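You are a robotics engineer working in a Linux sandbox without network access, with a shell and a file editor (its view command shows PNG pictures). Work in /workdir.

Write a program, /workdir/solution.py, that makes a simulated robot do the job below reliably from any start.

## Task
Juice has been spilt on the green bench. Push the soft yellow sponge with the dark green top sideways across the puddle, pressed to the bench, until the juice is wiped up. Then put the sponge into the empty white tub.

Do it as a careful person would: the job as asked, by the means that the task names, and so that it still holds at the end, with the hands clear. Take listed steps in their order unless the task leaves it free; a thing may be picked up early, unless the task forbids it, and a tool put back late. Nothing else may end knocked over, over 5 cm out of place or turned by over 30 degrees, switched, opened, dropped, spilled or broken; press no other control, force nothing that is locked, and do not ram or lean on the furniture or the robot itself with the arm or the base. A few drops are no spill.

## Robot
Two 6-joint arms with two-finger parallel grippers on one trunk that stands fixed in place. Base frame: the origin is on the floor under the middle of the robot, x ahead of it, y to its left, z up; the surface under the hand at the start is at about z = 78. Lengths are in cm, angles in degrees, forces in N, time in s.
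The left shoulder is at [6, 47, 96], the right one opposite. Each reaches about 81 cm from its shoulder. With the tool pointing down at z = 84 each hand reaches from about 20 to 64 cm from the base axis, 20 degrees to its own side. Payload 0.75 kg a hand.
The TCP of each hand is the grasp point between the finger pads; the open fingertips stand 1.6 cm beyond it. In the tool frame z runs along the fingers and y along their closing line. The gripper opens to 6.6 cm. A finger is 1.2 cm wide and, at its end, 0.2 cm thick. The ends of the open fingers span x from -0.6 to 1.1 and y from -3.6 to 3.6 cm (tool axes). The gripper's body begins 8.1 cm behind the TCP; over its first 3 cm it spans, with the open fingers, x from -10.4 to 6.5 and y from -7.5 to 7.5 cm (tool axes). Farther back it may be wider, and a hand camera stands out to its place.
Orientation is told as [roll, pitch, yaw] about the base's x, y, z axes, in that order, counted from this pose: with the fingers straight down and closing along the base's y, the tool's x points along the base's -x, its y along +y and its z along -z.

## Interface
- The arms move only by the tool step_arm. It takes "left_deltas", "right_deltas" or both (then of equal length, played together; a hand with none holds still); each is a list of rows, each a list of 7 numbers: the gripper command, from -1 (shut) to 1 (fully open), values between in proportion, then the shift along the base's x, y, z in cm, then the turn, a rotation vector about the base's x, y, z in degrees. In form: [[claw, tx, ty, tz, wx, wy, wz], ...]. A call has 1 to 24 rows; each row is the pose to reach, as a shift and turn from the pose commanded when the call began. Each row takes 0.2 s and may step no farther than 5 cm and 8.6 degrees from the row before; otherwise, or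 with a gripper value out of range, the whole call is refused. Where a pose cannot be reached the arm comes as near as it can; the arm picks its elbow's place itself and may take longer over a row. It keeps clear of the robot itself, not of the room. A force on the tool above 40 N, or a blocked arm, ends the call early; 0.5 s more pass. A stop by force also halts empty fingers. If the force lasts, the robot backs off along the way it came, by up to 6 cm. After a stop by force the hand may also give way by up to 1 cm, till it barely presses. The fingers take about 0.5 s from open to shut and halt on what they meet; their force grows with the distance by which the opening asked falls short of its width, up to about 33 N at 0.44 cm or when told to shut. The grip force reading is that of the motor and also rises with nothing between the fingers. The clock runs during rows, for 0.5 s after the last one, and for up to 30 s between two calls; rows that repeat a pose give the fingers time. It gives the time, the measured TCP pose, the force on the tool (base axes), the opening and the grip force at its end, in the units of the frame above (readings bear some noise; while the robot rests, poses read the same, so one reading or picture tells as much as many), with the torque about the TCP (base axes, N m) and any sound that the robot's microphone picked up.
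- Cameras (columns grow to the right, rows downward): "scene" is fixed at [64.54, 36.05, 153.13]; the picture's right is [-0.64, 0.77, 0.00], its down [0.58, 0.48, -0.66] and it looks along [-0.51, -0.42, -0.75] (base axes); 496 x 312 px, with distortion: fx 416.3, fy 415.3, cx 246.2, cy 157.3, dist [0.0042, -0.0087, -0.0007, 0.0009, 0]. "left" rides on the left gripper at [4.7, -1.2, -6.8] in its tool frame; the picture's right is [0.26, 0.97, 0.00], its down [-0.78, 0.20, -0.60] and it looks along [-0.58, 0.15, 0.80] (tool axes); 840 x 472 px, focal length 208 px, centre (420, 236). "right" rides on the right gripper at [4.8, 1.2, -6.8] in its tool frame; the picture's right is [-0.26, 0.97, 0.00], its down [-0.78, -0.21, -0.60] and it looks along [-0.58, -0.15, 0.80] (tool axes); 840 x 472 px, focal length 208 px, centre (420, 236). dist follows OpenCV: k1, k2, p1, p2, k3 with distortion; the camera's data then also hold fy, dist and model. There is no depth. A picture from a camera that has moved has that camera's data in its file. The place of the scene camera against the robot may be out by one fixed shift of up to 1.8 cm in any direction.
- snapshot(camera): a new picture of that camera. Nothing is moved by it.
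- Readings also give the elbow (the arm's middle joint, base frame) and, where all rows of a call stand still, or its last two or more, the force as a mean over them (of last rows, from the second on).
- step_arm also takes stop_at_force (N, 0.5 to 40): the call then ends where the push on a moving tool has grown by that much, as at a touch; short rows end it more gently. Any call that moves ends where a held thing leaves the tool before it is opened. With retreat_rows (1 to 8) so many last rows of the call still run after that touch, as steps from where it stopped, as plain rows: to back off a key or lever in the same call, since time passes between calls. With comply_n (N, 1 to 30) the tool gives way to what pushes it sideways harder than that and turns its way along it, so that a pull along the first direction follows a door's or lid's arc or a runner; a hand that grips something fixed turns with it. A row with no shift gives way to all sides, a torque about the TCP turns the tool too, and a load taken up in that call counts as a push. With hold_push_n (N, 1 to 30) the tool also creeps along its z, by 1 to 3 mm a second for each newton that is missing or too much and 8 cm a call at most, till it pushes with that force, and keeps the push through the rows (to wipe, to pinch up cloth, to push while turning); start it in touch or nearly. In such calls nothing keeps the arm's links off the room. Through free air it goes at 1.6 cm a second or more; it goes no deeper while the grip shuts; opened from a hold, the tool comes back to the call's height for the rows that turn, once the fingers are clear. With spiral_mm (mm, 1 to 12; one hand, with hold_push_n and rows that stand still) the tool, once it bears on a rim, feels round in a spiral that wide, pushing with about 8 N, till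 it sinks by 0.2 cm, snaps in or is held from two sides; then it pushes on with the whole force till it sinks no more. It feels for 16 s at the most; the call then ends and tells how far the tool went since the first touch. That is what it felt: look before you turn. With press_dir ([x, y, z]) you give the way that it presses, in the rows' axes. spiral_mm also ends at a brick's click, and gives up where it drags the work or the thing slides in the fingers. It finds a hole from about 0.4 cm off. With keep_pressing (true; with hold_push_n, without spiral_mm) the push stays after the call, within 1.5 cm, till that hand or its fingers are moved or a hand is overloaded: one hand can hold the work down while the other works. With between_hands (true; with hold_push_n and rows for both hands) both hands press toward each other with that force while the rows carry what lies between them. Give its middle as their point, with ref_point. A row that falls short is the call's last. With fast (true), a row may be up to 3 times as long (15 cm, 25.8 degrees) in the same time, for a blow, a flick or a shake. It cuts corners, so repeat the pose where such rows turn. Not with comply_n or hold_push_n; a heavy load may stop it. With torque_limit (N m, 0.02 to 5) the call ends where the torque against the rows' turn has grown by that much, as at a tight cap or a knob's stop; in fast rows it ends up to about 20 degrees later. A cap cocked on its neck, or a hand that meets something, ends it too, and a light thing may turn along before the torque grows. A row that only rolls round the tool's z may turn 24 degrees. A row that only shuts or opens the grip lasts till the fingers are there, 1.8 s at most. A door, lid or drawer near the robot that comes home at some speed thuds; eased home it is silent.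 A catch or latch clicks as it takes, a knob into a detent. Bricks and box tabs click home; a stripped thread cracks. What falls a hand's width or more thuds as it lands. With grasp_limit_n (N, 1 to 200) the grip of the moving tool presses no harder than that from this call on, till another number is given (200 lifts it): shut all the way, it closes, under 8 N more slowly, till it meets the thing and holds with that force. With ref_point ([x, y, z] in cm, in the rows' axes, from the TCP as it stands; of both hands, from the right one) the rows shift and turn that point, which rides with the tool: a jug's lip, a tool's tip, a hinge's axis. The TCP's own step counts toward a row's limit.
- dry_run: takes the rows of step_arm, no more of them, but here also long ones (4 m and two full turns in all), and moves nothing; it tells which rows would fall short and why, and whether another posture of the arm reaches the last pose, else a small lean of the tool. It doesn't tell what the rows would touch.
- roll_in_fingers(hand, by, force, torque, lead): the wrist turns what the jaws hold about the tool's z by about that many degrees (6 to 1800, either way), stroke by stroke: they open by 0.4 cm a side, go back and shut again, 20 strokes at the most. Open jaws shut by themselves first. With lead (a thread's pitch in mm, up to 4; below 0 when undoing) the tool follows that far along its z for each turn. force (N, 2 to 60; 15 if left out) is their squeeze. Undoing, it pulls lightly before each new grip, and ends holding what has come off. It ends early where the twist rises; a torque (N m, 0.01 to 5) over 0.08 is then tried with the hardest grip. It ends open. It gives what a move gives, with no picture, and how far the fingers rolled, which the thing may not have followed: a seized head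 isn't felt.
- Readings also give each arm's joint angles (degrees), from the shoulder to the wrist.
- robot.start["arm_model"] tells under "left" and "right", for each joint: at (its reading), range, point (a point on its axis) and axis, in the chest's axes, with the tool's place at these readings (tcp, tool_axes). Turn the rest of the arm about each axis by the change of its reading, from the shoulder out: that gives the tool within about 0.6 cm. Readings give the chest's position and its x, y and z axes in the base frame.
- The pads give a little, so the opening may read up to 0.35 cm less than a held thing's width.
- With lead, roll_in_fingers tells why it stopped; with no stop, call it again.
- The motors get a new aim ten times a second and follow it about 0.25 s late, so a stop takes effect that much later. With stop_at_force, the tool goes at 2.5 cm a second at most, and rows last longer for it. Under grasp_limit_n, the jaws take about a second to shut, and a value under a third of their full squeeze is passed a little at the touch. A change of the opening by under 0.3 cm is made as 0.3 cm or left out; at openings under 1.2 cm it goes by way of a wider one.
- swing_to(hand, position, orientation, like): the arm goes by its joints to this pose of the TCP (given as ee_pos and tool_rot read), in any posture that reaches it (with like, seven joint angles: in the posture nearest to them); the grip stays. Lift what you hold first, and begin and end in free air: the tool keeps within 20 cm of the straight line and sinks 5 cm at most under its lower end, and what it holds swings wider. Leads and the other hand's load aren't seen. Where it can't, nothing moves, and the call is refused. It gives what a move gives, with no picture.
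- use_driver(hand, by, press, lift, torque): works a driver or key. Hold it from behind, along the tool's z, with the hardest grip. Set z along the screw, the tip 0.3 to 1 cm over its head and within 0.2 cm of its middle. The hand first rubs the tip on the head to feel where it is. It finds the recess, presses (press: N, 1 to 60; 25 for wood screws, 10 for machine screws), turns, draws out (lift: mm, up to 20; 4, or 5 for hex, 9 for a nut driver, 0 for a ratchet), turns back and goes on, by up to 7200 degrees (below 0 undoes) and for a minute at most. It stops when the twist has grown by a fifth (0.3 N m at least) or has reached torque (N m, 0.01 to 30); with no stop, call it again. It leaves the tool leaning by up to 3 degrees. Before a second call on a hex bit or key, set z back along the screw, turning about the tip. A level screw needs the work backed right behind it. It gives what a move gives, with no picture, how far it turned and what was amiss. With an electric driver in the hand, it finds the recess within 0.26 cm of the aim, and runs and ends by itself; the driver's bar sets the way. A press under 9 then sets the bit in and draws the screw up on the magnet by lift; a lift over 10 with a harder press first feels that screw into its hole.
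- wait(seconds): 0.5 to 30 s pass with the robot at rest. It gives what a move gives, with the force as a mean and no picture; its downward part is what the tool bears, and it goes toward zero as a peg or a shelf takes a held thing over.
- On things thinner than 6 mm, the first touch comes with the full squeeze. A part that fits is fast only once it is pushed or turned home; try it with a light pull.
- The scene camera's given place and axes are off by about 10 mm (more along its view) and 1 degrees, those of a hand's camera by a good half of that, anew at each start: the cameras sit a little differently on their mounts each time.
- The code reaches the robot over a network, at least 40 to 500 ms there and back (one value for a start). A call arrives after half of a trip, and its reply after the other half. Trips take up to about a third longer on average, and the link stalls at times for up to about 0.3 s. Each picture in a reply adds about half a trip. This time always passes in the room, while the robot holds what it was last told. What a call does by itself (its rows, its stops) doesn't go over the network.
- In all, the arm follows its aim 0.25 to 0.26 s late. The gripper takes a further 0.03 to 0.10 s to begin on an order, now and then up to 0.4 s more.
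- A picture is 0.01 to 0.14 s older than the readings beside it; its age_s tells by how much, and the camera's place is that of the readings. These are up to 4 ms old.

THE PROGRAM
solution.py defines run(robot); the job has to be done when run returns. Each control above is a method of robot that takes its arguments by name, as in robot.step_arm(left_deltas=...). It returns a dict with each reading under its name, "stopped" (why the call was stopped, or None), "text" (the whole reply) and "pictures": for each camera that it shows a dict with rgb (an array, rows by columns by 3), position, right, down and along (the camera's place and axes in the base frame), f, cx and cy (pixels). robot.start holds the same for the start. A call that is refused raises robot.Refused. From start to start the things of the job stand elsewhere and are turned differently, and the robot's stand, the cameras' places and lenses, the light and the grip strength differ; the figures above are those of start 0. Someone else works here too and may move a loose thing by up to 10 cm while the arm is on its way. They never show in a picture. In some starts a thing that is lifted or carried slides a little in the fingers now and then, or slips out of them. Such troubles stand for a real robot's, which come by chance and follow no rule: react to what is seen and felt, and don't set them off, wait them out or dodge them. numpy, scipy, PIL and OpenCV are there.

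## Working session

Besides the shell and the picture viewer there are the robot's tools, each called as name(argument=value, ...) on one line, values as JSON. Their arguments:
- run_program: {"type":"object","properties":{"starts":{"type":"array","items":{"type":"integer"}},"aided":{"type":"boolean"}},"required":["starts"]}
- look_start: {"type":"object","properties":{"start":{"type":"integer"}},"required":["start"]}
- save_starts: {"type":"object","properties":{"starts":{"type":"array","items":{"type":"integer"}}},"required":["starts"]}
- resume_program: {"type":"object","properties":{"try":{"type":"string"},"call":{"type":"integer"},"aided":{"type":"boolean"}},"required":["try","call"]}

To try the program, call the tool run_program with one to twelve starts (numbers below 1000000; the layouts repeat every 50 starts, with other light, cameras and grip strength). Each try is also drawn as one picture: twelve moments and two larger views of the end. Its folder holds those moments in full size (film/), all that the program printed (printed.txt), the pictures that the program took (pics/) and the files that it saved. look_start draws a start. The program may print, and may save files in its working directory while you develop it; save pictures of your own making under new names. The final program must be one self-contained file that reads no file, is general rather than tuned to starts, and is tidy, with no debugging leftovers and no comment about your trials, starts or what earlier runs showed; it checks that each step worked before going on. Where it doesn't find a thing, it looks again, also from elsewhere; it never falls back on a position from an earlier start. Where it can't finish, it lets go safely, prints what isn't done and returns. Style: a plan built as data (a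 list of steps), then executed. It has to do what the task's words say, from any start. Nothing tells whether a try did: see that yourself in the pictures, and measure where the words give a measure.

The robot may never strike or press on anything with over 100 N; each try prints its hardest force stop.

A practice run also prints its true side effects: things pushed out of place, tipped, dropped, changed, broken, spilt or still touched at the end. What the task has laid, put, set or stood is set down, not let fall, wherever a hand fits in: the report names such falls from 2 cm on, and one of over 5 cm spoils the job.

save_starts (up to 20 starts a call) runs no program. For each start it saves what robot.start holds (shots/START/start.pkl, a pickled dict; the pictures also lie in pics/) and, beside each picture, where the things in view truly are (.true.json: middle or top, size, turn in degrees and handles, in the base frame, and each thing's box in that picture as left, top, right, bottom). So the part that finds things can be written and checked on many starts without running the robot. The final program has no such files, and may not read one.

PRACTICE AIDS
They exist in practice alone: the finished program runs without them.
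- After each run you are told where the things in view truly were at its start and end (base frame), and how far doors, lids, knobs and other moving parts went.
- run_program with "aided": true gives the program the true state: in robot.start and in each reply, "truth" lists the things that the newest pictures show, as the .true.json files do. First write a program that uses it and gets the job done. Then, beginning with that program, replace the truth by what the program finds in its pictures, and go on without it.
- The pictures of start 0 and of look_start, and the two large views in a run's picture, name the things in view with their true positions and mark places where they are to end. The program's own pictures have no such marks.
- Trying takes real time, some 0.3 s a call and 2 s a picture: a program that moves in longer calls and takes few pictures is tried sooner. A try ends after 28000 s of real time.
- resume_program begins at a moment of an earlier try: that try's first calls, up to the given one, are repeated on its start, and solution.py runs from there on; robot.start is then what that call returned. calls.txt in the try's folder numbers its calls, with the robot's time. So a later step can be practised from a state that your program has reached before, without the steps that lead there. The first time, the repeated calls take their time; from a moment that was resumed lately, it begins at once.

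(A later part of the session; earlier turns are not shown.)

```bash
cd /workdir; cat > dev/err.py <<'E'
import pickle,json,numpy as np,cv2
def proj(p,X):
    d=np.array(X)-p['position']; return np.array([p['cx']+p['f']*d@p['right']/(d@p['along']),p['cy']+p.get('fy',p['f'])*d@p['down']/(d@p['along'])])
def back(p,uv,z):
    r=p['along']+p['right']*(uv[0]-p['cx'])/p['f']+p['down']*(uv[1]-p['cy'])/p.get('fy',p['f'])
    return p['position']+r*(z-p['position'][2])/r[2]
for i in range(20):
    d=pickle.load(open(f'shots/{i}/start.pkl','rb'))
    out=[]
    for c in ['scene','right','left']:
        for t in json.load(open(f'shots/{i}/pics/000_{c}.true.json'))['things']:
            if t['name']=='sponge' and 'box' in t:
                b=t['box']; X=back(d['pictures'][c],((b[0]+b[2])/2,(b[1]+b[3])/2),79.6)
                out.append((c,np.round(X[:2]-t['centre'][:2],1).tolist()))
    p=d['pictures']['scene']; hsv=cv2.cvtColor(p['rgb'],cv2.COLOR_RGB2HSV)
    m=((hsv[...,0]>8)&(hsv[...,0]<22)&(hsv[...,1]>110)&(hsv[...,2]>80)).astype(np.uint8)
    n,l,s,ce=cv2.connectedComponentsWithStats(m)
    pud=[(np.round(back(p,ce[k],78)[:2],1).tolist(),int(s[k,4])) for k in range(1,n) if s[k,4]>120]
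    print(i,out,pud)
for i in range(20):
  for c in ['scene','right','left']:
    for t in json.load(open(f'shots/{i}/pics/000_{c}.true.json'))['things']:
        if 'paper' in t['name']: print(i,t)
E
python3 dev/err.py
```

```text
0 [('scene', [0.5, 0.2]), ('right', [-0.1, -0.6]), ('left', [-2.9, -0.7])] [([53.8, -21.9], 506), ([46.2, -2.9], 799)]
1 [('scene', [1.2, -0.6]), ('right', [2.3, -1.2]), ('left', [0.5, 6.4])] [([48.0, -3.3], 333), ([53.3, -19.9], 259)]
2 [('scene', [-1.2, 0.8]), ('right', [1.0, 0.8]), ('left', [2.3, 1.1])] [([55.8, -16.7], 157), ([45.2, 2.1], 371)]
3 [('scene', [1.0, 0.3]), ('right', [-1.1, 0.7]), ('left', [0.3, 1.0])] [([46.6, -2.5], 524), ([57.4, -18.8], 317)]
4 [('scene', [-1.0, 2.2]), ('right', [0.8, -0.9]), ('left', [0.8, 4.2])] [([45.0, -1.0], 612)]
5 [('scene', [1.2, 1.3]), ('right', [-2.8, 1.2]), ('left', [1.9, 2.9])] [([51.7, -25.0], 331), ([46.9, -6.8], 454)]
6 [('scene', [1.6, -0.8]), ('right', [1.2, -0.3]), ('left', [0.6, 0.4])] [([47.7, -8.8], 770)]
7 [('scene', [-0.0, 0.3]), ('right', [-2.4, 1.7]), ('left', [-1.5, -0.6])] [([50.9, -2.5], 592)]
8 [('scene', [1.4, 1.2]), ('right', [0.9, -0.7]), ('left', [-0.3, -1.7])] [([60.1, -25.3], 419), ([51.9, -6.9], 616)]
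9 [('scene', [-1.0, -2.4]), ('right', [-2.7, 0.6]), ('left', [-0.9, 2.0])] [([44.1, -5.1], 390), ([49.7, -20.2], 240)]
10 [('scene', [-1.5, 1.0]), ('right', [-1.0, -0.7]), ('left', [-0.1, -0.5])] [([51.4, -25.6], 473), ([44.0, -7.1], 783)]
11 [('scene', [3.0, -1.9]), ('right', [-1.6, -1.2]), ('left', [3.1, 0.9])] [([48.6, -10.2], 371), ([54.2, -27.2], 237)]
12 [('scene', [-2.5, -1.8]), ('right', [-0.2, 1.9]), ('left', [1.1, -1.0])] [([55.5, -28.3], 483), ([48.2, -9.9], 772)]
13 [('scene', [1.6, 3.6]), ('right', [-0.2, -1.0]), ('left', [0.9, -1.9])] [([54.7, -20.4], 645), ([47.5, 0.1], 999)]
14 [('scene', [1.3, 0.5]), ('right', [-0.4, -0.7]), ('left', [-0.4, -1.5])] [([47.1, -7.7], 506), ([54.5, -24.1], 131)]
15 [('scene', [2.2, -0.6]), ('right', [1.1, -0.3]), ('left', [1.1, 0.4])] [([46.6, -4.0], 520)]
16 [('scene', [-0.3, 0.4]), ('right', [-0.5, 1.2]), ('left', [-0.2, 2.8])] [([58.3, -23.2], 287), ([45.8, -7.2], 399)]
17 [('scene', [-1.0, 2.2]), ('right', [0.4, -0.2]), ('left', [0.1, 1.8])] [([45.5, -0.4], 479)]
18 [('scene', [-2.4, 2.5]), ('right', [-2.2, 0.9]), ('left', [2.5, -0.5])] [([44.0, -0.2], 441), ([50.9, -17.3], 313)]
19 [('scene', [1.2, -1.1]), ('right', [-0.8, 1.3]), ('left', [-0.8, -0.6])] [([47.0, -4.1], 181)]
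2 {'name': 'white paper scrap', 'centre': [59.5, 14.5, 78.1], 'corners': [[55.5, 15.4, 78.0], [57.6, 10.9, 78.0], [63.5, 13.6, 78.0], [61.4, 18.1, 78.0]], 'top_z': 78.2, 'own_corners': [[63.5, 13.6, 78.0], [61.4, 18.1, 78.0], [55.5, 15.4, 78.0], [57.6, 10.9, 78.0]], 'lies_open': 1.0, 'box': [116, 124, 143, 143]}
2 {'name': 'white paper scrap', 'centre': [59.5, 14.5, 78.1], 'corners': [[55.5, 15.4, 78.0], [57.6, 10.9, 78.0], [63.5, 13.6, 78.0], [61.4, 18.1, 78.0]], 'top_z': 78.2, 'own_corners': [[63.5, 13.6, 78.0], [61.4, 18.1, 78.0], [55.5, 15.4, 78.0], [57.6, 10.9, 78.0]], 'lies_open': 1.0}
2 {'name': 'white paper scrap', 'centre': [59.5, 14.5, 78.1], 'corners': [[55.5, 15.4, 78.0], [57.6, 10.9, 78.0], [63.5, 13.6, 78.0], [61.4, 18.1, 78.0]], 'top_z': 78.2, 'own_corners': [[63.5, 13.6, 78.0], [61.4, 18.1, 78.0], [55.5, 15.4, 78.0], [57.6, 10.9, 78.0]], 'lies_open': 1.0, 'box': [375, 235, 403, 259]}
7 {'name': 'white paper scrap', 'centre': [64.5, 9.5, 78.1], 'corners': [[60.5, 10.4, 78.0], [62.6, 5.9, 78.0], [68.5, 8.6, 78.0], [66.4, 13.1, 78.0]], 'top_z': 78.2, 'own_corners': [[68.5, 8.6, 78.0], [66.4, 13.1, 78.0], [60.5, 10.4, 78.0], [62.6, 5.9, 78.0]], 'lies_open': 1.0, 'box': [346, 269, 383, 305]}
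7 {'name': 'white paper scrap', 'centre': [64.5, 9.5, 78.1], 'corners': [[60.5, 10.4, 78.0], [62.6, 5.9, 78.0], [68.5, 8.6, 78.0], [66.4, 13.1, 78.0]], 'top_z': 78.2, 'own_corners': [[68.5, 8.6, 78.0], [66.4, 13.1, 78.0], [60.5, 10.4, 78.0], [62.6, 5.9, 78.0]], 'lies_open': 1.0}
7 {'name': 'white paper scrap', 'centre': [64.5, 9.5, 78.1], 'corners': [[60.5, 10.4, 78.0], [62.6, 5.9, 78.0], [68.5, 8.6, 78.0], [66.4, 13.1, 78.0]], 'top_z': 78.2, 'own_corners': [[68.5, 8.6, 78.0], [66.4, 13.1, 78.0], [60.5, 10.4, 78.0], [62.6, 5.9, 78.0]], 'lies_open': 1.0, 'box': [369, 265, 399, 288]}
8 {'name': 'white paper scrap', 'centre': [64.5, 4.5, 78.1], 'corners': [[60.5, 5.4, 78.0], [62.6, 0.9, 78.0], [68.5, 3.6, 78.0], [66.4, 8.1, 78.0]], 'top_z': 78.2, 'own_corners': [[68.5, 3.6, 78.0], [66.4, 8.1, 78.0], [60.5, 5.4, 78.0], [62.6, 0.9, 78.0]], 'lies_open': 1.0}
8 {'name': 'white paper scrap', 'centre': [64.5, 4.5, 78.1], 'corners': [[60.5, 5.4, 78.0], [62.6, 0.9, 78.0], [68.5, 3.6, 78.0], [66.4, 8.1, 78.0]], 'top_z': 78.2, 'own_corners': [[68.5, 3.6, 78.0], [66.4, 8.1, 78.0], [60.5, 5.4, 78.0], [62.6, 0.9, 78.0]], 'lies_open': 1.0}
8 {'name': 'white paper scrap', 'centre': [64.5, 4.5, 78.1], 'corners': [[60.5, 5.4, 78.0], [62.6, 0.9, 78.0], [68.5, 3.6, 78.0], [66.4, 8.1, 78.0]], 'top_z': 78.2, 'own_corners': [[68.5, 3.6, 78.0], [66.4, 8.1, 78.0], [60.5, 5.4, 78.0], [62.6, 0.9, 78.0]], 'lies_open': 1.0, 'box': [321, 269, 345, 294]}
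9 {'name': 'white paper scrap', 'centre': [59.5, 9.5, 78.1], 'corners': [[55.5, 10.4, 78.0], [57.6, 5.9, 78.0], [63.5, 8.6, 78.0], [61.4, 13.1, 78.0]], 'top_z': 78.2, 'own_corners': [[63.5, 8.6, 78.0], [61.4, 13.1, 78.0], [55.5, 10.4, 78.0], [57.6, 5.9, 78.0]], 'lies_open': 1.0, 'box': [351, 242, 383, 263]}
9 {'name': 'white paper scrap', 'centre': [59.5, 9.5, 78.1], 'corners': [[55.5, 10.4, 78.0], [57.6, 5.9, 78.0], [63.5, 8.6, 78.0], [61.4, 13.1, 78.0]], 'top_z': 78.2, 'own_corners': [[63.5, 8.6, 78.0], [61.4, 13.1, 78.0], [55.5, 10.4, 78.0], [57.6, 5.9, 78.0]], 'lies_open': 1.0}
9 {'name': 'white paper scrap', 'centre': [59.5, 9.5, 78.1], 'corners': [[55.5, 10.4, 78.0], [57.6, 5.9, 78.0], [63.5, 8.6, 78.0], [61.4, 13.1, 78.0]], 'top_z': 78.2, 'own_corners': [[63.5, 8.6, 78.0], [61.4, 13.1, 78.0], [55.5, 10.4, 78.0], [57.6, 5.9, 78.0]], 'lies_open': 1.0, 'box': [397, 246, 426, 271]}
10 {'name': 'white paper scrap', 'centre': [59.5, 4.5, 78.1], 'corners': [[55.5, 5.4, 78.0], [57.6, 0.9, 78.0], [63.5, 3.6, 78.0], [61.4, 8.1, 78.0]], 'top_z': 78.2, 'own_corners': [[63.5, 3.6, 78.0], [61.4, 8.1, 78.0], [55.5, 5.4, 78.0], [57.6, 0.9, 78.0]], 'lies_open': 1.0}
10 {'name': 'white paper scrap', 'centre': [59.5, 4.5, 78.1], 'corners': [[55.5, 5.4, 78.0], [57.6, 0.9, 78.0], [63.5, 3.6, 78.0], [61.4, 8.1, 78.0]], 'top_z': 78.2, 'own_corners': [[63.5, 3.6, 78.0], [61.4, 8.1, 78.0], [55.5, 5.4, 78.0], [57.6, 0.9, 78.0]], 'lies_open': 1.0, 'box': [499, 241, 524, 264]}
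10 {'name': 'white paper scrap', 'centre': [59.5, 4.5, 78.1], 'corners': [[55.5, 5.4, 78.0], [57.6, 0.9, 78.0], [63.5, 3.6, 78.0], [61.4, 8.1, 78.0]], 'top_z': 78.2, 'own_corners': [[63.5, 3.6, 78.0], [61.4, 8.1, 78.0], [55.5, 5.4, 78.0], [57.6, 0.9, 78.0]], 'lies_open': 1.0, 'box': [352, 246, 381, 268]}
12 {'name': 'white paper scrap', 'centre': [64.5, 4.5, 78.1], 'corners': [[60.5, 5.4, 78.0], [62.6, 0.9, 78.0], [68.5, 3.6, 78.0], [66.4, 8.1, 78.0]], 'top_z': 78.2, 'own_corners': [[68.5, 3.6, 78.0], [66.4, 8.1, 78.0], [60.5, 5.4, 78.0], [62.6, 0.9, 78.0]], 'lies_open': 1.0}
12 {'name': 'white paper scrap', 'centre': [64.5, 4.5, 78.1], 'corners': [[60.5, 5.4, 78.0], [62.6, 0.9, 78.0], [68.5, 3.6, 78.0], [66.4, 8.1, 78.0]], 'top_z': 78.2, 'own_corners': [[68.5, 3.6, 78.0], [66.4, 8.1, 78.0], [60.5, 5.4, 78.0], [62.6, 0.9, 78.0]], 'lies_open': 1.0, 'box': [666, 192, 693, 206]}
12 {'name': 'white paper scrap', 'centre': [64.5, 4.5, 78.1], 'corners': [[60.5, 5.4, 78.0], [62.6, 0.9, 78.0], [68.5, 3.6, 78.0], [66.4, 8.1, 78.0]], 'top_z': 78.2, 'own_corners': [[68.5, 3.6, 78.0], [66.4, 8.1, 78.0], [60.5, 5.4, 78.0], [62.6, 0.9, 78.0]], 'lies_open': 1.0, 'box': [358, 258, 391, 282]}
13 {'name': 'white paper scrap', 'centre': [59.5, 9.5, 78.1], 'corners': [[55.5, 10.4, 78.0], [57.6, 5.9, 78.0], [63.5, 8.6, 78.0], [61.4, 13.1, 78.0]], 'top_z': 78.2, 'own_corners': [[63.5, 8.6, 78.0], [61.4, 13.1, 78.0], [55.5, 10.4, 78.0], [57.6, 5.9, 78.0]], 'lies_open': 1.0}
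13 {'name': 'white paper scrap', 'centre': [59.5, 9.5, 78.1], 'corners': [[55.5, 10.4, 78.0], [57.6, 5.9, 78.0], [63.5, 8.6, 78.0], [61.4, 13.1, 78.0]], 'top_z': 78.2, 'own_corners': [[63.5, 8.6, 78.0], [61.4, 13.1, 78.0], [55.5, 10.4, 78.0], [57.6, 5.9, 78.0]], 'lies_open': 1.0}
13 {'name': 'white paper scrap', 'centre': [59.5, 9.5, 78.1], 'corners': [[55.5, 10.4, 78.0], [57.6, 5.9, 78.0], [63.5, 8.6, 78.0], [61.4, 13.1, 78.0]], 'top_z': 78.2, 'own_corners': [[63.5, 8.6, 78.0], [61.4, 13.1, 78.0], [55.5, 10.4, 78.0], [57.6, 5.9, 78.0]], 'lies_open': 1.0, 'box': [338, 223, 366, 246]}
14 {'name': 'white paper scrap', 'centre': [59.5, 4.5, 78.1], 'corners': [[55.5, 5.4, 78.0], [57.6, 0.9, 78.0], [63.5, 3.6, 78.0], [61.4, 8.1, 78.0]], 'top_z': 78.2, 'own_corners': [[63.5, 3.6, 78.0], [61.4, 8.1, 78.0], [55.5, 5.4, 78.0], [57.6, 0.9, 78.0]], 'lies_open': 1.0, 'box': [258, 301, 284, 314]}
14 {'name': 'white paper scrap', 'centre': [59.5, 4.5, 78.1], 'corners': [[55.5, 5.4, 78.0], [57.6, 0.9, 78.0], [63.5, 3.6, 78.0], [61.4, 8.1, 78.0]], 'top_z': 78.2, 'own_corners': [[63.5, 3.6, 78.0], [61.4, 8.1, 78.0], [55.5, 5.4, 78.0], [57.6, 0.9, 78.0]], 'lies_open': 1.0}
14 {'name': 'white paper scrap', 'centre': [59.5, 4.5, 78.1], 'corners': [[55.5, 5.4, 78.0], [57.6, 0.9, 78.0], [63.5, 3.6, 78.0], [61.4, 8.1, 78.0]], 'top_z': 78.2, 'own_corners': [[63.5, 3.6, 78.0], [61.4, 8.1, 78.0], [55.5, 5.4, 78.0], [57.6, 0.9, 78.0]], 'lies_open': 1.0, 'box': [366, 245, 394, 268]}
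15 {'name': 'white paper scrap', 'centre': [59.5, 9.5, 78.1], 'corners': [[55.5, 10.4, 78.0], [57.6, 5.9, 78.0], [63.5, 8.6, 78.0], [61.4, 13.1, 78.0]], 'top_z': 78.2, 'own_corners': [[63.5, 8.6, 78.0], [61.4, 13.1, 78.0], [55.5, 10.4, 78.0], [57.6, 5.9, 78.0]], 'lies_open': 1.0}
15 {'name': 'white paper scrap', 'centre': [59.5, 9.5, 78.1], 'corners': [[55.5, 10.4, 78.0], [57.6, 5.9, 78.0], [63.5, 8.6, 78.0], [61.4, 13.1, 78.0]], 'top_z': 78.2, 'own_corners': [[63.5, 8.6, 78.0], [61.4, 13.1, 78.0], [55.5, 10.4, 78.0], [57.6, 5.9, 78.0]], 'lies_open': 1.0}
15 {'name': 'white paper scrap', 'centre': [59.5, 9.5, 78.1], 'corners': [[55.5, 10.4, 78.0], [57.6, 5.9, 78.0], [63.5, 8.6, 78.0], [61.4, 13.1, 78.0]], 'top_z': 78.2, 'own_corners': [[63.5, 8.6, 78.0], [61.4, 13.1, 78.0], [55.5, 10.4, 78.0], [57.6, 5.9, 78.0]], 'lies_open': 1.0, 'box': [367, 261, 393, 283]}
16 {'name': 'white paper scrap', 'centre': [59.5, 4.5, 78.1], 'corners': [[55.5, 5.4, 78.0], [57.6, 0.9, 78.0], [63.5, 3.6, 78.0], [61.4, 8.2, 78.0]], 'top_z': 78.2, 'own_corners': [[63.5, 3.6, 78.0], [61.4, 8.2, 78.0], [55.5, 5.4, 78.0], [57.6, 0.9, 78.0]], 'lies_open': 1.0, 'box': [301, 161, 323, 177]}
16 {'name': 'white paper scrap', 'centre': [59.5, 4.5, 78.1], 'corners': [[55.5, 5.4, 78.0], [57.6, 0.9, 78.0], [63.5, 3.6, 78.0], [61.4, 8.2, 78.0]], 'top_z': 78.2, 'own_corners': [[63.5, 3.6, 78.0], [61.4, 8.2, 78.0], [55.5, 5.4, 78.0], [57.6, 0.9, 78.0]], 'lies_open': 1.0}
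16 {'name': 'white paper scrap', 'centre': [59.5, 4.5, 78.1], 'corners': [[55.5, 5.4, 78.0], [57.6, 0.9, 78.0], [63.5, 3.6, 78.0], [61.4, 8.2, 78.0]], 'top_z': 78.2, 'own_corners': [[63.5, 3.6, 78.0], [61.4, 8.2, 78.0], [55.5, 5.4, 78.0], [57.6, 0.9, 78.0]], 'lies_open': 1.0, 'box': [340, 252, 375, 279]}
17 {'name': 'white paper scrap', 'centre': [59.5, 9.5, 78.1], 'corners': [[55.5, 10.4, 78.0], [57.6, 5.9, 78.0], [63.5, 8.6, 78.0], [61.4, 13.2, 78.0]], 'top_z': 78.2, 'own_corners': [[63.5, 8.6, 78.0], [61.4, 13.2, 78.0], [55.5, 10.4, 78.0], [57.6, 5.9, 78.0]], 'lies_open': 1.0, 'box': [303, 138, 327, 157]}
17 {'name': 'white paper scrap', 'centre': [59.5, 9.5, 78.1], 'corners': [[55.5, 10.4, 78.0], [57.6, 5.9, 78.0], [63.5, 8.6, 78.0], [61.4, 13.2, 78.0]], 'top_z': 78.2, 'own_corners': [[63.5, 8.6, 78.0], [61.4, 13.2, 78.0], [55.5, 10.4, 78.0], [57.6, 5.9, 78.0]], 'lies_open': 1.0}
17 {'name': 'white paper scrap', 'centre': [59.5, 9.5, 78.1], 'corners': [[55.5, 10.4, 78.0], [57.6, 5.9, 78.0], [63.5, 8.6, 78.0], [61.4, 13.2, 78.0]], 'top_z': 78.2, 'own_corners': [[63.5, 8.6, 78.0], [61.4, 13.2, 78.0], [55.5, 10.4, 78.0], [57.6, 5.9, 78.0]], 'lies_open': 1.0, 'box': [365, 255, 396, 281]}
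19 {'name': 'white paper scrap', 'centre': [59.5, 9.5, 78.1], 'corners': [[55.5, 10.4, 78.0], [57.6, 5.9, 78.0], [63.5, 8.6, 78.0], [61.4, 13.1, 78.0]], 'top_z': 78.2, 'own_corners': [[63.5, 8.6, 78.0], [61.4, 13.1, 78.0], [55.5, 10.4, 78.0], [57.6, 5.9, 78.0]], 'lies_open': 1.0, 'box': [321, 207, 341, 221]}
19 {'name': 'white paper scrap', 'centre': [59.5, 9.5, 78.1], 'corners': [[55.5, 10.4, 78.0], [57.6, 5.9, 78.0], [63.5, 8.6, 78.0], [61.4, 13.1, 78.0]], 'top_z': 78.2, 'own_corners': [[63.5, 8.6, 78.0], [61.4, 13.1, 78.0], [55.5, 10.4, 78.0], [57.6, 5.9, 78.0]], 'lies_open': 1.0, 'box': [609, 216, 633, 228]}
19 {'name': 'white paper scrap', 'centre': [59.5, 9.5, 78.1], 'corners': [[55.5, 10.4, 78.0], [57.6, 5.9, 78.0], [63.5, 8.6, 78.0], [61.4, 13.1, 78.0]], 'top_z': 78.2, 'own_corners': [[63.5, 8.6, 78.0], [61.4, 13.1, 78.0], [55.5, 10.4, 78.0], [57.6, 5.9, 78.0]], 'lies_open': 1.0, 'box': [356, 256, 388, 282]}
```

```bash
cd /workdir; cat > solution.py <<'E'
import numpy as np, pickle, cv2
from scipy.spatial.transform import Rotation as Ro
LOG=[]
def rot(rpy): return Ro.from_euler('xyz',rpy,degrees=True)
class Arm:
    def __init__(s,robot,side):
        s.r=robot; s.side=side; s.last=robot.start; s.claw=1.0
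    @property
    def pos(s): return np.array(s.last[s.side+'_ee_pos'])
    @property
    def R(s): return rot(s.last[s.side+'_tool_rot'])
    def rows(s,rows,tag='',**kw):
        s.last=s.r.step_arm(**{s.side+'_deltas':[list(map(float,r)) for r in rows]},**kw)
        LOG.append((tag,rows,kw,s.last))
        l=s.last
        print(tag,'t',l['clock'],'pos',l[s.side+'_ee_pos'],'rot',l[s.side+'_tool_rot'],'F',l[s.side+'_force'],'w',l[s.side+'_grip_width'],l[s.side+'_gripper_force'],'stop',l['stopped'],list(l.get('pictures',{})))
    def shift(s,d,w=(0,0,0),step=2.5,tag='',hold=0,**kw):
        d=np.array(d,float); w=np.array(w,float)
        n=int(max(1,np.ceil(np.linalg.norm(d)/step),np.ceil(np.linalg.norm(w)/8)))
        s.rows([[s.claw,*(d*min(k,n)/n),*(w*min(k,n)/n)] for k in range(1,n+1+hold)],tag,**kw)
    def goto(s,p,yaw,it=2,tag='',**kw):
        for i in range(it):
            w=np.degrees((rot([0,0,yaw])*s.R.inv()).as_rotvec())
            s.shift(np.array(p)-s.pos,w,tag=tag,**kw)
    def snap(s,c,tag=''):
        r=s.r.snapshot(camera=c); LOG.append((tag,None,None,r)); return r
def run(robot):
    LOG.append(('start',None,None,robot.start))
    try:
        a=Arm(robot,'right')
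        T={t['name']:t for t in robot.start['truth']} if isinstance(robot.start['truth'],list) else None
        print(type(robot.start['truth']), str(robot.start['truth'])[:300])
        sp=T['sponge']; c=np.array(sp['corners'])[:,:2]
        e=max([c[1]-c[0],c[2]-c[1]],key=np.linalg.norm); yaw=(np.degrees(np.arctan2(e[1],e[0]))+80)%180-80
        x,y,_=sp['centre']
        a.goto([x,y,95],yaw,tag='above'); print(a.last['text']); print([k for k in a.last])
        a.snap('right','h95')
        a.goto([x,y,88],yaw,tag='88'); a.snap('right','h88')
        a.goto([x,y,84.5],yaw,tag='84'); r=a.snap('right','h84'); print(r['text']); a.snap('scene')
    finally:
        pickle.dump(LOG,open('log.pkl','wb'))
E
```

```text
(no output)
```

run_program(starts=[0], aided=true)

```text
start 0: the program ran to its end; ended at 7 s after 10 calls; force stops 0; side effects: sponge was laid on the spill, not wiped over it; picture: runs/002_start0/film.png
truly, at the start (base frame, cm): sponge middle [36.5, -14.4, 79.6]; spare tub middle [35.2, 17.9, 80.7], turned 39.0 degrees; rubber stamp middle [54.0, -20.0, 81.9], turned -90.0 degrees; ink pad middle [54.6, -34.0, 78.9], turned 90.0 degrees; ink pad lid middle [62.0, -34.0, 79.5], turned to 180.0 degrees (shut 0.0, open 180.0); hinge lug middle [55.8, 26.1, 80.1], turned -62.0 degrees; hinge lug middle [58.1, 22.4, 80.3], turned -43.0 degrees; hinge lug middle [57.9, 18.1, 79.2], turned -18.0 degrees; hinge lug middle [56.0, 29.5, 80.0], turned 118.0 degrees; hinge lug middle [58.4, 21.5, 79.4], turned 1.0 degrees; hinge lug middle [59.0, 17.7, 79.5], turned 93.0 degrees; hinge lug middle [59.0, 18.1, 79.8], turned 178.0 degrees; turquoise parts tub middle [59.7, 25.8, 81.7], turned 82.0 degrees; hinge lug middle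 [59.7, 19.7, 79.8], turned 20.0 degrees; hinge lug middle [58.9, 22.6, 78.6], turned 169.0 degrees; hinge lug middle [55.6, 31.7, 79.9], turned -76.0 degrees
truly, at the end (base frame, cm): sponge middle [36.5, -14.4, 79.6]; spare tub middle [35.2, 17.9, 80.7], turned 39.0 degrees; rubber stamp middle [54.0, -20.0, 81.9], turned -90.0 degrees; ink pad middle [54.6, -34.0, 78.9], turned 90.0 degrees; ink pad lid middle [62.0, -34.0, 79.5], turned to 180.0 degrees (shut 0.0, open 180.0); white paper scrap middle [59.5, 9.5, 78.1], its own corners [[63.5, 8.6, 78.0], [61.4, 13.1, 78.0], [55.5, 10.4, 78.0], [57.6, 5.9, 78.0]], 100% lying open; hinge lug middle [59.0, 17.7, 79.5], turned 93.0 degrees; hinge lug middle [57.9, 18.1, 79.2], turned -18.0 degrees; hinge lug middle [60.6, 17.3, 79.7], turned 99.0 degrees; hinge lug middle [58.1, 22.4, 80.3], turned -43.0 degrees; blue divider board middle [75.8, -6.2, 78.7], turned 85.0 degrees; hinge lug middle [59.0, 18.1, 79.8], turned 178.0 degrees; hinge lug middle [58.4, 21.5, 79.4], turned 1.0 degrees; turquoise parts tub middle [59.7, 25.8, 81.7], turned 82.0 degrees; hinge lug middle [59.7, 19.7, 79.8], turned 20.0 degrees; hinge lug middle [63.1, 16.8, 78.6], turned 111.0 degrees
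truly, parts that move: ink pad lid turns from 0 (shut) to 180 (open) degrees: 180 at the start, 180 to 180 on the way, 180 at the end
<class 'list'> [{'name': 'sponge', 'centre': [36.5, -14.4, 79.6], 'corners': [[32.6, -10.7, 78.3], [34.6, -19.4, 78.3], [40.4, -18.1, 78.3], [38.5, -9.4, 79.7]], 'top_z': 81.2}, {'name': 'spare tub', 'centre': [35.2, 17.9, 80.7], 'size': [16.4, 12.4, 5.5], 'yaw': 39.0, 'tilt': 0, 'foot_top_z': [78.0, 83.5]}, {'nam
above t 2.7 pos [36.31, -14.72, 95.21] rot [-0.2, -1.4, -76.7] F [-7.2, -10.2, -1.1] w 6.6 0.1 stop None []
above t 3.4 pos [36.49, -14.29, 95.13] rot [0.5, -0.2, -77.1] F [-6.0, -6.1, 1.1] w 6.6 0.0 stop None []
clock: 3.4
left_ee_pos: [31.35, 16.62, 109.29]
left_tool_rot: [0.6, 0.4, 0.0]
left_force: [-1.5, 0.9, 0.1]
left_wrist_torque: [-0.12, -0.09, 0.04]
left_grip_width: 6.6
left_gripper_force: 0.0
left_joint angles: [50.2, 8.2, 0.0, 73.4, 0.0, 99.3, 50.1]
left_elbow: [12.5, 39.2, 124.8]
right_ee_pos: [36.49, -14.29, 95.13]
right_tool_rot: [0.5, -0.2, -77.1]
right_force: [-6.0, -6.1, 1.1]
right_wrist_torque: [-0.28, 0.14, 0.02]
right_grip_width: 6.6
right_gripper_force: 0.0
right_joint angles: [47.2, 19.2, 0.0, 84.7, -0.4, 75.7, 124.3]
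right_elbow: [16.51, -35.61, 122.4]
right joints allow a turn about the tool's z of: [50.0, -300.0]
chest position: [0.0, 0.01, 96.01]
chest axes: [[1.0, 0.0, 0.0], [0.0, 1.0, 0.0], [0.0, 0.0, 1.0]]
['stopped', 'text', 'clock', 'left_ee_pos', 'left_tool_rot', 'left_force', 'left_wrist_torque', 'left_grip_width', 'left_gripper_force', 'left_joint angles', 'left_elbow', 'right_ee_pos', 'right_tool_rot', 'right_force', 'right_wrist_torque', 'right_grip_width', 'right_gripper_force', 'right_joint angles', 'right_elbow', "right joints allow a turn about the tool's z of", 'chest position', 'chest axes', 'truth', 'pictures']
88 t 4.7 pos [36.4, -14.12, 88.53] rot [0.4, 0.4, -77.2] F [1.6, 2.8, 5.6] w 6.6 0.0 stop None []
88 t 5.4 pos [36.45, -14.31, 87.96] rot [0.1, 0.2, -77.2] F [1.0, 2.8, 5.4] w 6.6 0.0 stop None []
84 t 6.5 pos [36.52, -14.53, 84.34] rot [-0.2, 0.0, -77.2] F [1.0, 3.6, 5.3] w 6.6 0.1 stop None []
84 t 7.2 pos [36.52, -14.52, 84.21] rot [-0.2, -0.1, -77.0] F [-1.5, -2.4, 4.4] w 6.6 0.1 stop None []
taken
```

```bash
cd /workdir; ls runs/002_start0 runs/002_start0/pics runs/002_start0/film; cat runs/002_start0/calls.txt | cut -c1-200; python3 -c "
import cv2,numpy as np,glob
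f=sorted(glob.glob('runs/002_start0/pics/*right.png'));print(f)
ims=[cv2.imread(x) for x in f[-4:]]
cv2.imwrite('dev/m0.png',np.vstack([np.hstack(ims[:2]),np.hstack(ims[2:])]))
"
```

```text
runs/002_start0:
calls.txt
film
film.png
log.pkl
pics
printed.txt
solution.py

runs/002_start0/film:
00_0s.png
01_0s.png
02_5s.png
03_5s.png
04_5s.png
05_5s.png
06_7s.png
07_7s.png
08_7s.png
09_7s.png
10_7s.png
11_7s.png

runs/002_start0/pics:
000_left.json
000_left.png
000_right.json
000_right.png
000_scene.json
000_scene.png
003_right.json
003_right.png
007_right.json
007_right.png
010_right.json
010_right.png
011_scene.json
011_scene.png
1 2.7 s step_arm
2 3.4 s step_arm
3 3.5 s snapshot
4 4.7 s step_arm
5 5.4 s step_arm
6 5.5 s snapshot
7 6.5 s step_arm
8 7.2 s step_arm
9 7.3 s snapshot
10 7.4 s snapshot
['runs/002_start0/pics/000_right.png', 'runs/002_start0/pics/003_right.png', 'runs/002_start0/pics/007_right.png', 'runs/002_start0/pics/010_right.png']
```

View /workdir/dev/m0.png

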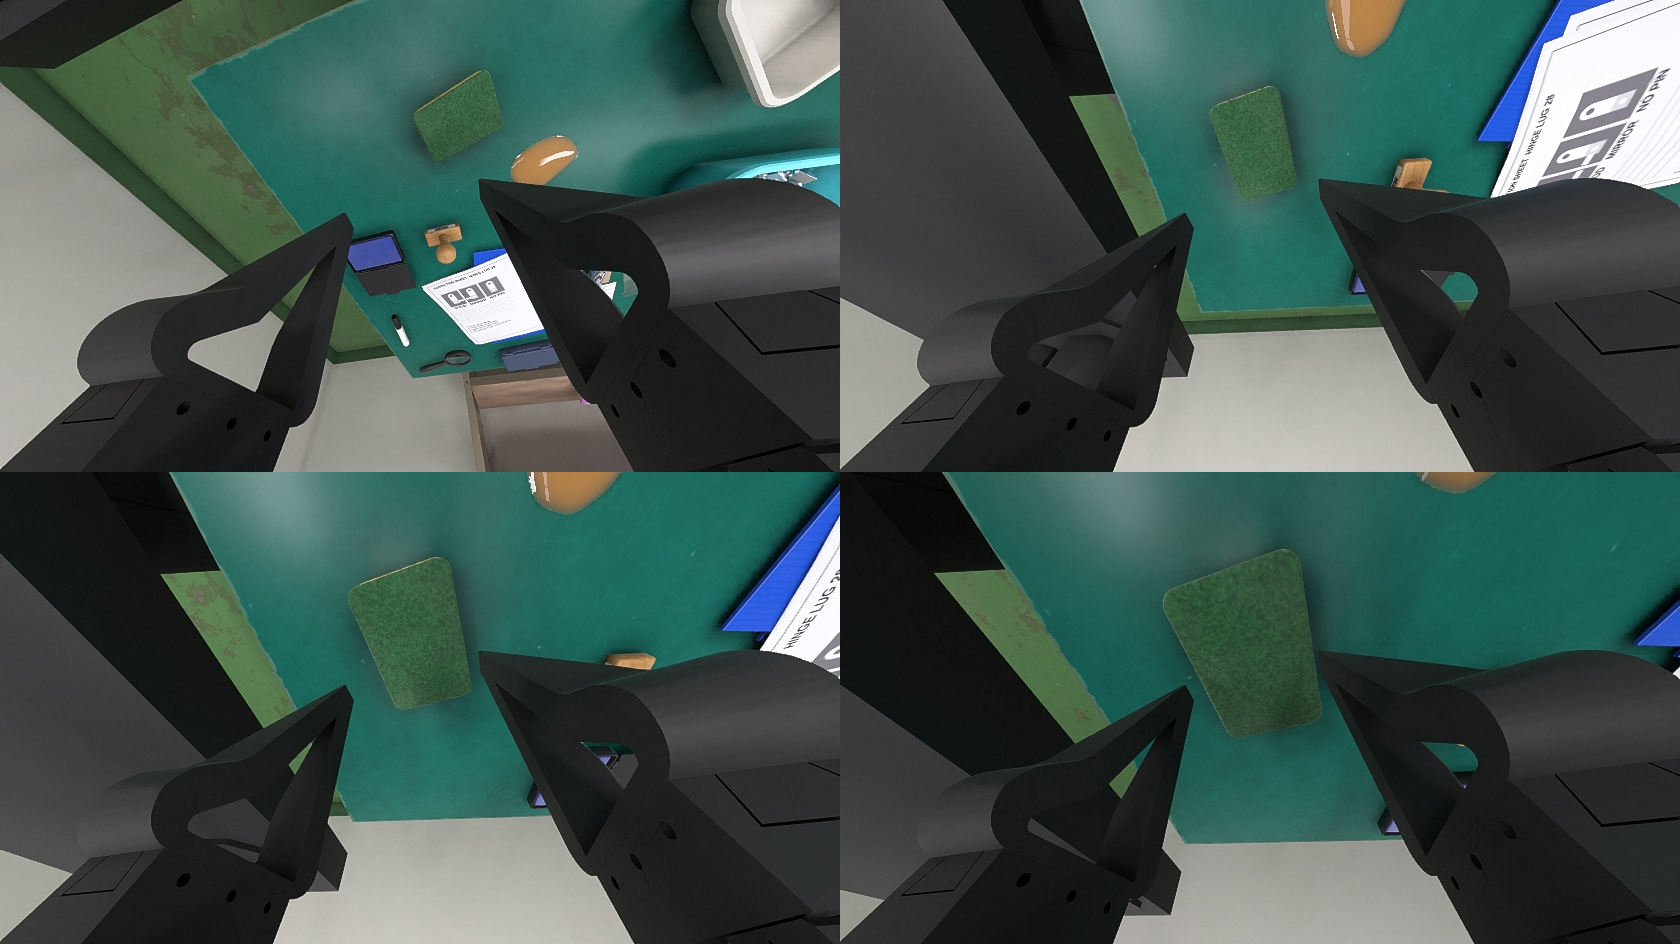

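```bash
cd /workdir; python3 - <<'E'
s=open('solution.py').read()
i=s.index("        a.goto([x,y,95]"); j=s.index("    finally")
s=s[:i]+'''        a.goto([x,y,88],yaw,tag='88')
        a.goto([x,y,84],yaw,tag='84')
        a.goto([x,y,80.6],yaw,tag='80',step=1); a.snap('right'); a.snap('scene')
        for g in (4,8,15):
            a.claw=-1; a.rows([[-1,0,0,0,0,0,0]]*5,'grip%d'%g,grasp_limit_n=g); a.snap('right')
            print([t for t in a.last['truth'] if t['name']=='sponge'])
        a.shift([0,0,4],tag='lift'); a.snap('right'); a.snap('scene')
        print([t for t in a.last['truth'] if t['name']=='sponge'])
        a.goto([45.8,-12,84.5],0,tag='pre'); a.snap('right');a.snap('left')
        a.goto([45.8,-12,81.5],0,tag='pre')
        for k in range(6):
            a.shift([0,0,-0.4],tag='down',hold=2)
            print([t for t in a.last['truth'] if t['name']=='sponge'])
        a.snap('scene');a.snap('right')
        for k in range(4):
            a.shift([0,4,0],step=1,tag='wipe'); a.snap('scene'); a.snap('left')
            print([t for t in a.last['truth'] if t['name']=='sponge'])
        a.shift([0,0,8],tag='lift'); a.snap('right'); a.snap('scene')
'''+s[j:]
s=s.replace("print(type(robot.start['truth']), str(robot.start['truth'])[:300])","")
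open('solution.py','w').write(s)
E
```

```text
(no output)
```

run_program(starts=[0], aided=true)

```text
start 0: the program ran to its end; ended at 33 s after 46 calls; force stops 0; side effects: sponge is still touched; picture: runs/003_start0/film.png
truly, at the start (base frame, cm): sponge middle [36.5, -14.4, 79.6]; spare tub middle [35.2, 17.9, 80.7], turned 39.0 degrees; rubber stamp middle [54.0, -20.0, 81.9], turned -90.0 degrees; ink pad middle [54.6, -34.0, 78.9], turned 90.0 degrees; ink pad lid middle [62.0, -34.0, 79.5], turned to 180.0 degrees (shut 0.0, open 180.0); hinge lug middle [55.8, 26.1, 80.1], turned -62.0 degrees; hinge lug middle [58.1, 22.4, 80.3], turned -43.0 degrees; hinge lug middle [57.9, 18.1, 79.2], turned -18.0 degrees; hinge lug middle [56.0, 29.5, 80.0], turned 118.0 degrees; hinge lug middle [58.4, 21.5, 79.4], turned 1.0 degrees; hinge lug middle [59.0, 17.7, 79.5], turned 93.0 degrees; hinge lug middle [59.0, 18.1, 79.8], turned 178.0 degrees; turquoise parts tub middle [59.7, 25.8, 81.7], turned 82.0 degrees; hinge lug middle [59.7, 19.7, 79.8], turned 20.0 degrees; hinge lug middle [58.9, 22.6, 78.6], turned 169.0 degrees; hinge lug middle [55.6, 31.7, 79.9], turned -76.0 degrees
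truly, at the end (base frame, cm): sponge middle [45.0, -2.0, 79.8]; spare tub middle [35.2, 17.9, 80.7], turned 39.0 degrees; white paper scrap middle [59.5, 9.5, 78.1], its own corners [[63.5, 8.6, 78.0], [61.4, 13.1, 78.0], [55.5, 10.4, 78.0], [57.6, 5.9, 78.0]], 100% lying open; rubber stamp middle [54.0, -20.0, 81.9], turned -90.0 degrees; hinge lug middle [59.0, 17.7, 79.5], turned 93.0 degrees; hinge lug middle [57.9, 18.1, 79.2], turned -18.0 degrees; hinge lug middle [60.6, 17.3, 79.7], turned 99.0 degrees; hinge lug middle [59.0, 18.1, 79.8], turned 178.0 degrees; hinge lug middle [63.1, 16.8, 78.6], turned 111.0 degrees; hinge lug middle [59.7, 19.7, 79.8], turned 20.0 degrees; hinge lug middle [62.2, 18.5, 78.5], turned 28.0 degrees; hinge lug middle [58.4, 21.5, 79.4], turned 1.0 degrees; white paper scrap middle [67.8, 12.8, 78.1], its own corners [[70.4, 10.8, 78.0], [68.6, 16.0, 78.0], [65.2, 14.8, 78.0], [67.0, 9.6, 78.0]], 100% lying open; hinge lug middle [58.1, 22.4, 80.3], turned -43.0 degrees; hinge lug middle [63.3, 18.0, 79.4], turned 173.0 degrees; hinge lug middle [58.9, 22.6, 78.6], turned 169.0 degrees
truly, parts that move: ink pad lid turns from 0 (shut) to 180 (open) degrees: 180 at the start, 180 to 180 on the way, 180 at the end
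 t 21.5 pos [45.8, -11.87, 80.64] rot [-0.2, -0.5, 0.0] F [3.1, 2.7, 6.5] w 2.74 12.3 stop None []
[{'name': 'sponge', 'centre': [45.5, -11.9, 79.7], 'corners': [[41.5, -8.6, 78.4], [41.5, -15.0, 78.5], [49.5, -15.1, 78.5], [49.5, -8.7, 78.5]], 'top_z': 81.4}]
down t 22.7 pos [45.83, -11.87, 80.37] rot [-0.1, -0.6, 0.0] F [0.8, 1.0, 7.1] w 2.74 13.7 stop None []
[{'name': 'sponge', 'centre': [45.5, -11.8, 79.6], 'corners': [[41.4, -8.6, 78.4], [41.5, -14.9, 78.4], [49.6, -15.1, 78.4], [49.6, -8.8, 78.4]], 'top_z': 81.3}]
down t 23.9 pos [45.85, -11.84, 80.26] rot [0.1, -0.7, 0.0] F [2.0, 3.1, 10.4] w 2.76 13.5 stop None []
[{'name': 'sponge', 'centre': [45.5, -11.8, 79.6], 'corners': [[41.4, -8.6, 78.3], [41.5, -14.9, 78.4], [49.6, -15.0, 78.4], [49.6, -8.8, 78.3]], 'top_z': 81.3}]
down t 25.0 pos [45.87, -11.8, 80.18] rot [0.1, -0.8, 0.0] F [-2.6, -3.6, 12.6] w 2.76 13.6 stop None []
[{'name': 'sponge', 'centre': [45.5, -11.8, 79.6], 'corners': [[41.4, -8.6, 78.3], [41.5, -14.9, 78.4], [49.6, -15.0, 78.4], [49.6, -8.8, 78.3]], 'top_z': 81.3}]
down t 26.2 pos [45.92, -11.78, 80.09] rot [0.3, -1.0, 0.0] F [0.1, -0.6, 16.7] w 2.78 15.2 stop None []
[{'name': 'sponge', 'centre': [45.6, -11.8, 79.6], 'corners': [[41.4, -8.6, 78.3], [41.5, -14.8, 78.4], [49.6, -15.0, 78.4], [49.7, -8.8, 79.7]], 'top_z': 81.3}]
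wipe t 27.7 pos [46.99, -9.4, 79.98] rot [-0.8, -1.1, -1.1] F [-17.9, -27.0, 17.4] w 2.83 16.7 stop None []
[{'name': 'sponge', 'centre': [46.6, -9.5, 79.6], 'corners': [[42.4, -12.5, 78.5], [50.5, -13.0, 78.5], [50.9, -6.7, 80.7], [42.5, -6.3, 79.6]], 'top_z': 81.3}]
wipe t 29.2 pos [47.4, -5.65, 80.03] rot [-0.7, -1.3, -1.3] F [-16.3, -29.7, 13.9] w 2.83 15.8 stop None []
[{'name': 'sponge', 'centre': [47.1, -5.8, 79.6], 'corners': [[42.9, -8.8, 78.4], [51.0, -9.2, 78.5], [51.3, -2.9, 80.8], [43.0, -2.6, 80.8]], 'top_z': 81.3}]
wipe t 30.6 pos [47.4, -3.16, 80.03] rot [-0.6, -1.5, -1.5] F [-12.6, -26.5, 13.7] w 2.81 15.4 stop None []
[{'name': 'sponge', 'centre': [47.1, -3.3, 79.6], 'corners': [[43.0, -6.3, 78.4], [51.1, -6.7, 78.5], [51.3, -0.4, 80.8], [43.0, -0.1, 80.8]], 'top_z': 81.3}]
wipe t 31.8 pos [47.39, -2.98, 80.0] rot [-0.7, -1.6, -1.5] F [10.6, -2.7, 18.6] w 2.81 15.7 stop None []
[{'name': 'sponge', 'centre': [47.1, -3.2, 79.6], 'corners': [[42.9, -6.2, 78.4], [51.1, -6.5, 78.5], [51.3, -0.2, 80.8], [43.0, 0.1, 80.8]], 'top_z': 81.3}]
lift t 33.1 pos [45.33, -1.99, 80.72] rot [-1.5, 0.6, -0.1] F [-5.4, -6.2, -3.9] w 2.71 12.5 stop None []
```

```bash
cd /workdir; cut -c1-230 runs/003_start0/printed.txt | head -30; ls runs/003_start0/pics | grep png; python3 -c "
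import pickle
L=pickle.load(open('runs/003_start0/log.pkl','rb'))
for t,r,k,x in L[-8:]:
    if r is not None: print(t,r,x['text'][:300])
"
```

```text
88 t 2.6 pos [36.54, -14.58, 88.51] rot [0.3, -1.0, -76.8] F [3.3, 1.1, 5.1] w 6.6 0.1 stop None []
88 t 3.3 pos [36.47, -14.29, 88.04] rot [0.2, -0.3, -77.0] F [2.2, 2.5, 5.6] w 6.6 0.0 stop None []
84 t 4.3 pos [36.3, -14.19, 84.07] rot [0.0, 0.0, -77.2] F [2.3, 2.7, 5.6] w 6.6 0.2 stop None []
84 t 5.0 pos [36.39, -14.37, 83.88] rot [0.0, 0.0, -77.3] F [2.2, 4.2, 4.4] w 6.6 0.1 stop None []
80 t 6.4 pos [36.57, -14.59, 80.77] rot [0.1, 0.1, -77.3] F [2.2, 3.1, 6.6] w 6.6 0.0 stop None []
80 t 7.2 pos [36.48, -14.69, 80.39] rot [-0.3, -0.2, -77.0] F [-10.3, -12.2, 3.4] w 6.6 0.0 stop None []
grip4 t 9.5 pos [36.51, -14.65, 80.35] rot [-0.3, -0.2, -76.8] F [-5.0, -6.4, 2.3] w 5.77 3.1 stop None []
[{'name': 'sponge', 'centre': [36.5, -14.4, 79.6], 'corners': [[32.6, -10.7, 78.3], [34.5, -19.4, 78.3], [40.3, -18.1, 78.3], [38.5, -9.4, 80.9]], 'top_z': 81.2}]
grip8 t 11.1 pos [36.52, -14.64, 80.35] rot [-0.4, -0.2, -76.8] F [-6.3, -7.5, 4.6] w 4.95 4.7 stop None []
[{'name': 'sponge', 'centre': [36.5, -14.4, 79.6], 'corners': [[32.6, -10.7, 78.3], [34.4, -19.3, 78.3], [40.4, -18.0, 78.3], [38.5, -9.4, 78.3]], 'top_z': 81.2}]
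grip15 t 12.8 pos [36.55, -14.61, 80.37] rot [-0.3, -0.2, -76.8] F [-5.8, -7.5, 4.4] w 3.73 8.9 stop None []
[{'name': 'sponge', 'centre': [36.5, -14.4, 79.6], 'corners': [[32.6, -10.9, 78.4], [34.3, -19.2, 78.3], [40.4, -17.9, 78.3], [38.6, -9.5, 80.9]], 'top_z': 81.3}]
lift t 13.8 pos [36.0, -15.14, 82.39] rot [-2.1, -1.2, -76.9] F [-1.4, -0.5, -8.7] w 3.33 9.4 stop None []
[{'name': 'sponge', 'centre': [35.9, -14.9, 81.5], 'corners': [[31.9, -11.5, 80.3], [33.6, -19.7, 80.4], [39.7, -18.3, 82.7], [38.0, -10.0, 82.6]], 'top_z': 83.2}]
pre t 16.6 pos [46.16, -11.61, 86.12] rot [1.5, 2.2, -0.1] F [-17.4, -14.2, -0.8] w 2.74 12.9 stop None []
pre t 17.3 pos [45.89, -11.93, 84.2] rot [0.2, 0.6, 0.6] F [8.8, 7.3, 3.0] w 2.74 12.2 stop None []
pre t 18.5 pos [45.94, -11.82, 82.32] rot [0.5, -0.6, 0.0] F [3.9, 2.9, 5.3] w 2.74 12.7 stop None []
pre t 19.2 pos [45.84, -11.84, 81.39] rot [-0.1, -0.5, 0.0] F [2.0, 2.6, 4.9] w 2.74 12.6 stop None []
down t 20.4 pos [45.77, -11.9, 80.98] rot [-0.3, -0.4, 0.0] F [4.2, 2.5, 4.4] w 2.74 12.3 stop None []
[{'name': 'sponge', 'centre': [45.5, -11.9, 79.9], 'corners': [[41.3, -8.8, 81.2], [41.5, -15.0, 78.8], [49.5, -15.1, 78.7], [49.5, -8.7, 78.8]], 'top_z': 81.7}]
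down t 21.5 pos [45.8, -11.87, 80.64] rot [-0.2, -0.5, 0.0] F [3.1, 2.7, 6.5] w 2.74 12.3 stop None []
[{'name': 'sponge', 'centre': [45.5, -11.9, 79.7], 'corners': [[41.5, -8.6, 78.4], [41.5, -15.0, 78.5], [49.5, -15.1, 78.5], [49.5, -8.7, 78.5]], 'top_z': 81.4}]
down t 22.7 pos [45.83, -11.87, 80.37] rot [-0.1, -0.6, 0.0] F [0.8, 1.0, 7.1] w 2.74 13.7 stop None []
[{'name': 'sponge', 'centre': [45.5, -11.8, 79.6], 'corners': [[41.4, -8.6, 78.4], [41.5, -14.9, 78.4], [49.6, -15.1, 78.4], [49.6, -8.8, 78.4]], 'top_z': 81.3}]
down t 23.9 pos [45.85, -11.84, 80.26] rot [0.1, -0.7, 0.0] F [2.0, 3.1, 10.4] w 2.76 13.5 stop None []
[{'name': 'sponge', 'centre': [45.5, -11.8, 79.6], 'corners': [[41.4, -8.6, 78.3], [41.5, -14.9, 78.4], [49.6, -15.0, 78.4], [49.6, -8.8, 78.3]], 'top_z': 81.3}]
down t 25.0 pos [45.87, -11.8, 80.18] rot [0.1, -0.8, 0.0] F [-2.6, -3.6, 12.6] w 2.76 13.6 stop None []
[{'name': 'sponge', 'centre': [45.5, -11.8, 79.6], 'corners': [[41.4, -8.6, 78.3], [41.5, -14.9, 78.4], [49.6, -15.0, 78.4], [49.6, -8.8, 78.3]], 'top_z': 81.3}]
down t 26.2 pos [45.92, -11.78, 80.09] rot [0.3, -1.0, 0.0] F [0.1, -0.6, 16.7] w 2.78 15.2 stop None []
[{'name': 'sponge', 'centre': [45.6, -11.8, 79.6], 'corners': [[41.4, -8.6, 78.3], [41.5, -14.8, 78.4], [49.6, -15.0, 78.4], [49.7, -8.8, 79.7]], 'top_z': 81.3}]
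000_left.png
000_right.png
000_scene.png
008_right.png
009_scene.png
011_right.png
013_right.png
016_right.png
018_right.png
019_scene.png
022_right.png
023_left.png
034_scene.png
035_right.png
037_scene.png
038_left.png
040_scene.png
041_left.png
043_scene.png
044_left.png
046_scene.png
047_left.png
049_right.png
050_scene.png
wipe [[-1, np.float64(0.0), np.float64(1.0), np.float64(0.0), np.float64(0.0), np.float64(0.0), np.float64(0.0)], [-1, np.float64(0.0), np.float64(2.0), np.float64(0.0), np.float64(0.0), np.float64(0.0), np.float64(0.0)], [-1, np.float64(0.0), np.float64(3.0), np.float64(0.0), np.float64(0.0), np.float64(0.0), np.float64(0.0)], [-1, np.float64(0.0), np.float64(4.0), np.float64(0.0), np.float64(0.0), np.float64(0.0), np.float64(0.0)]] clock: 31.8
left_ee_pos: [31.35, 16.63, 109.28]
left_tool_rot: [0.7, 0.5, 0.0]
left_force: [-0.6, 0.3, -0.4]
left_wrist_torque: [-0.01, 0.0, 0.02]
left_grip_width: 6.6
left_gripper_force: 0.1
left_joint angles: [50.2, 8.2, 0.0, 73.3, 0.0, 99.3, 50.1]
left_elbow: [12.5, 39.2, 124.8]
right_ee_pos: [47
lift [[-1, np.float64(0.0), np.float64(0.0), np.float64(2.0), np.float64(0.0), np.float64(0.0), np.float64(0.0)], [-1, np.float64(0.0), np.float64(0.0), np.float64(4.0), np.float64(0.0), np.float64(0.0), np.float64(0.0)], [-1, np.float64(0.0), np.float64(0.0), np.float64(6.0), np.float64(0.0), np.float64(0.0), np.float64(0.0)], [-1, np.float64(0.0), np.float64(0.0), np.float64(8.0), np.float64(0.0), np.float64(0.0), np.float64(0.0)]] clock: 33.1
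left_ee_pos: [31.35, 16.63, 109.28]
left_tool_rot: [0.7, 0.5, 0.0]
left_force: [-0.4, 0.3, 0.3]
left_wrist_torque: [-0.02, 0.05, -0.02]
left_grip_width: 6.6
left_gripper_force: 0.0
left_joint angles: [50.2, 8.2, 0.0, 73.3, 0.0, 99.3, 50.1]
left_elbow: [12.5, 39.2, 124.8]
right_ee_pos: [4
```

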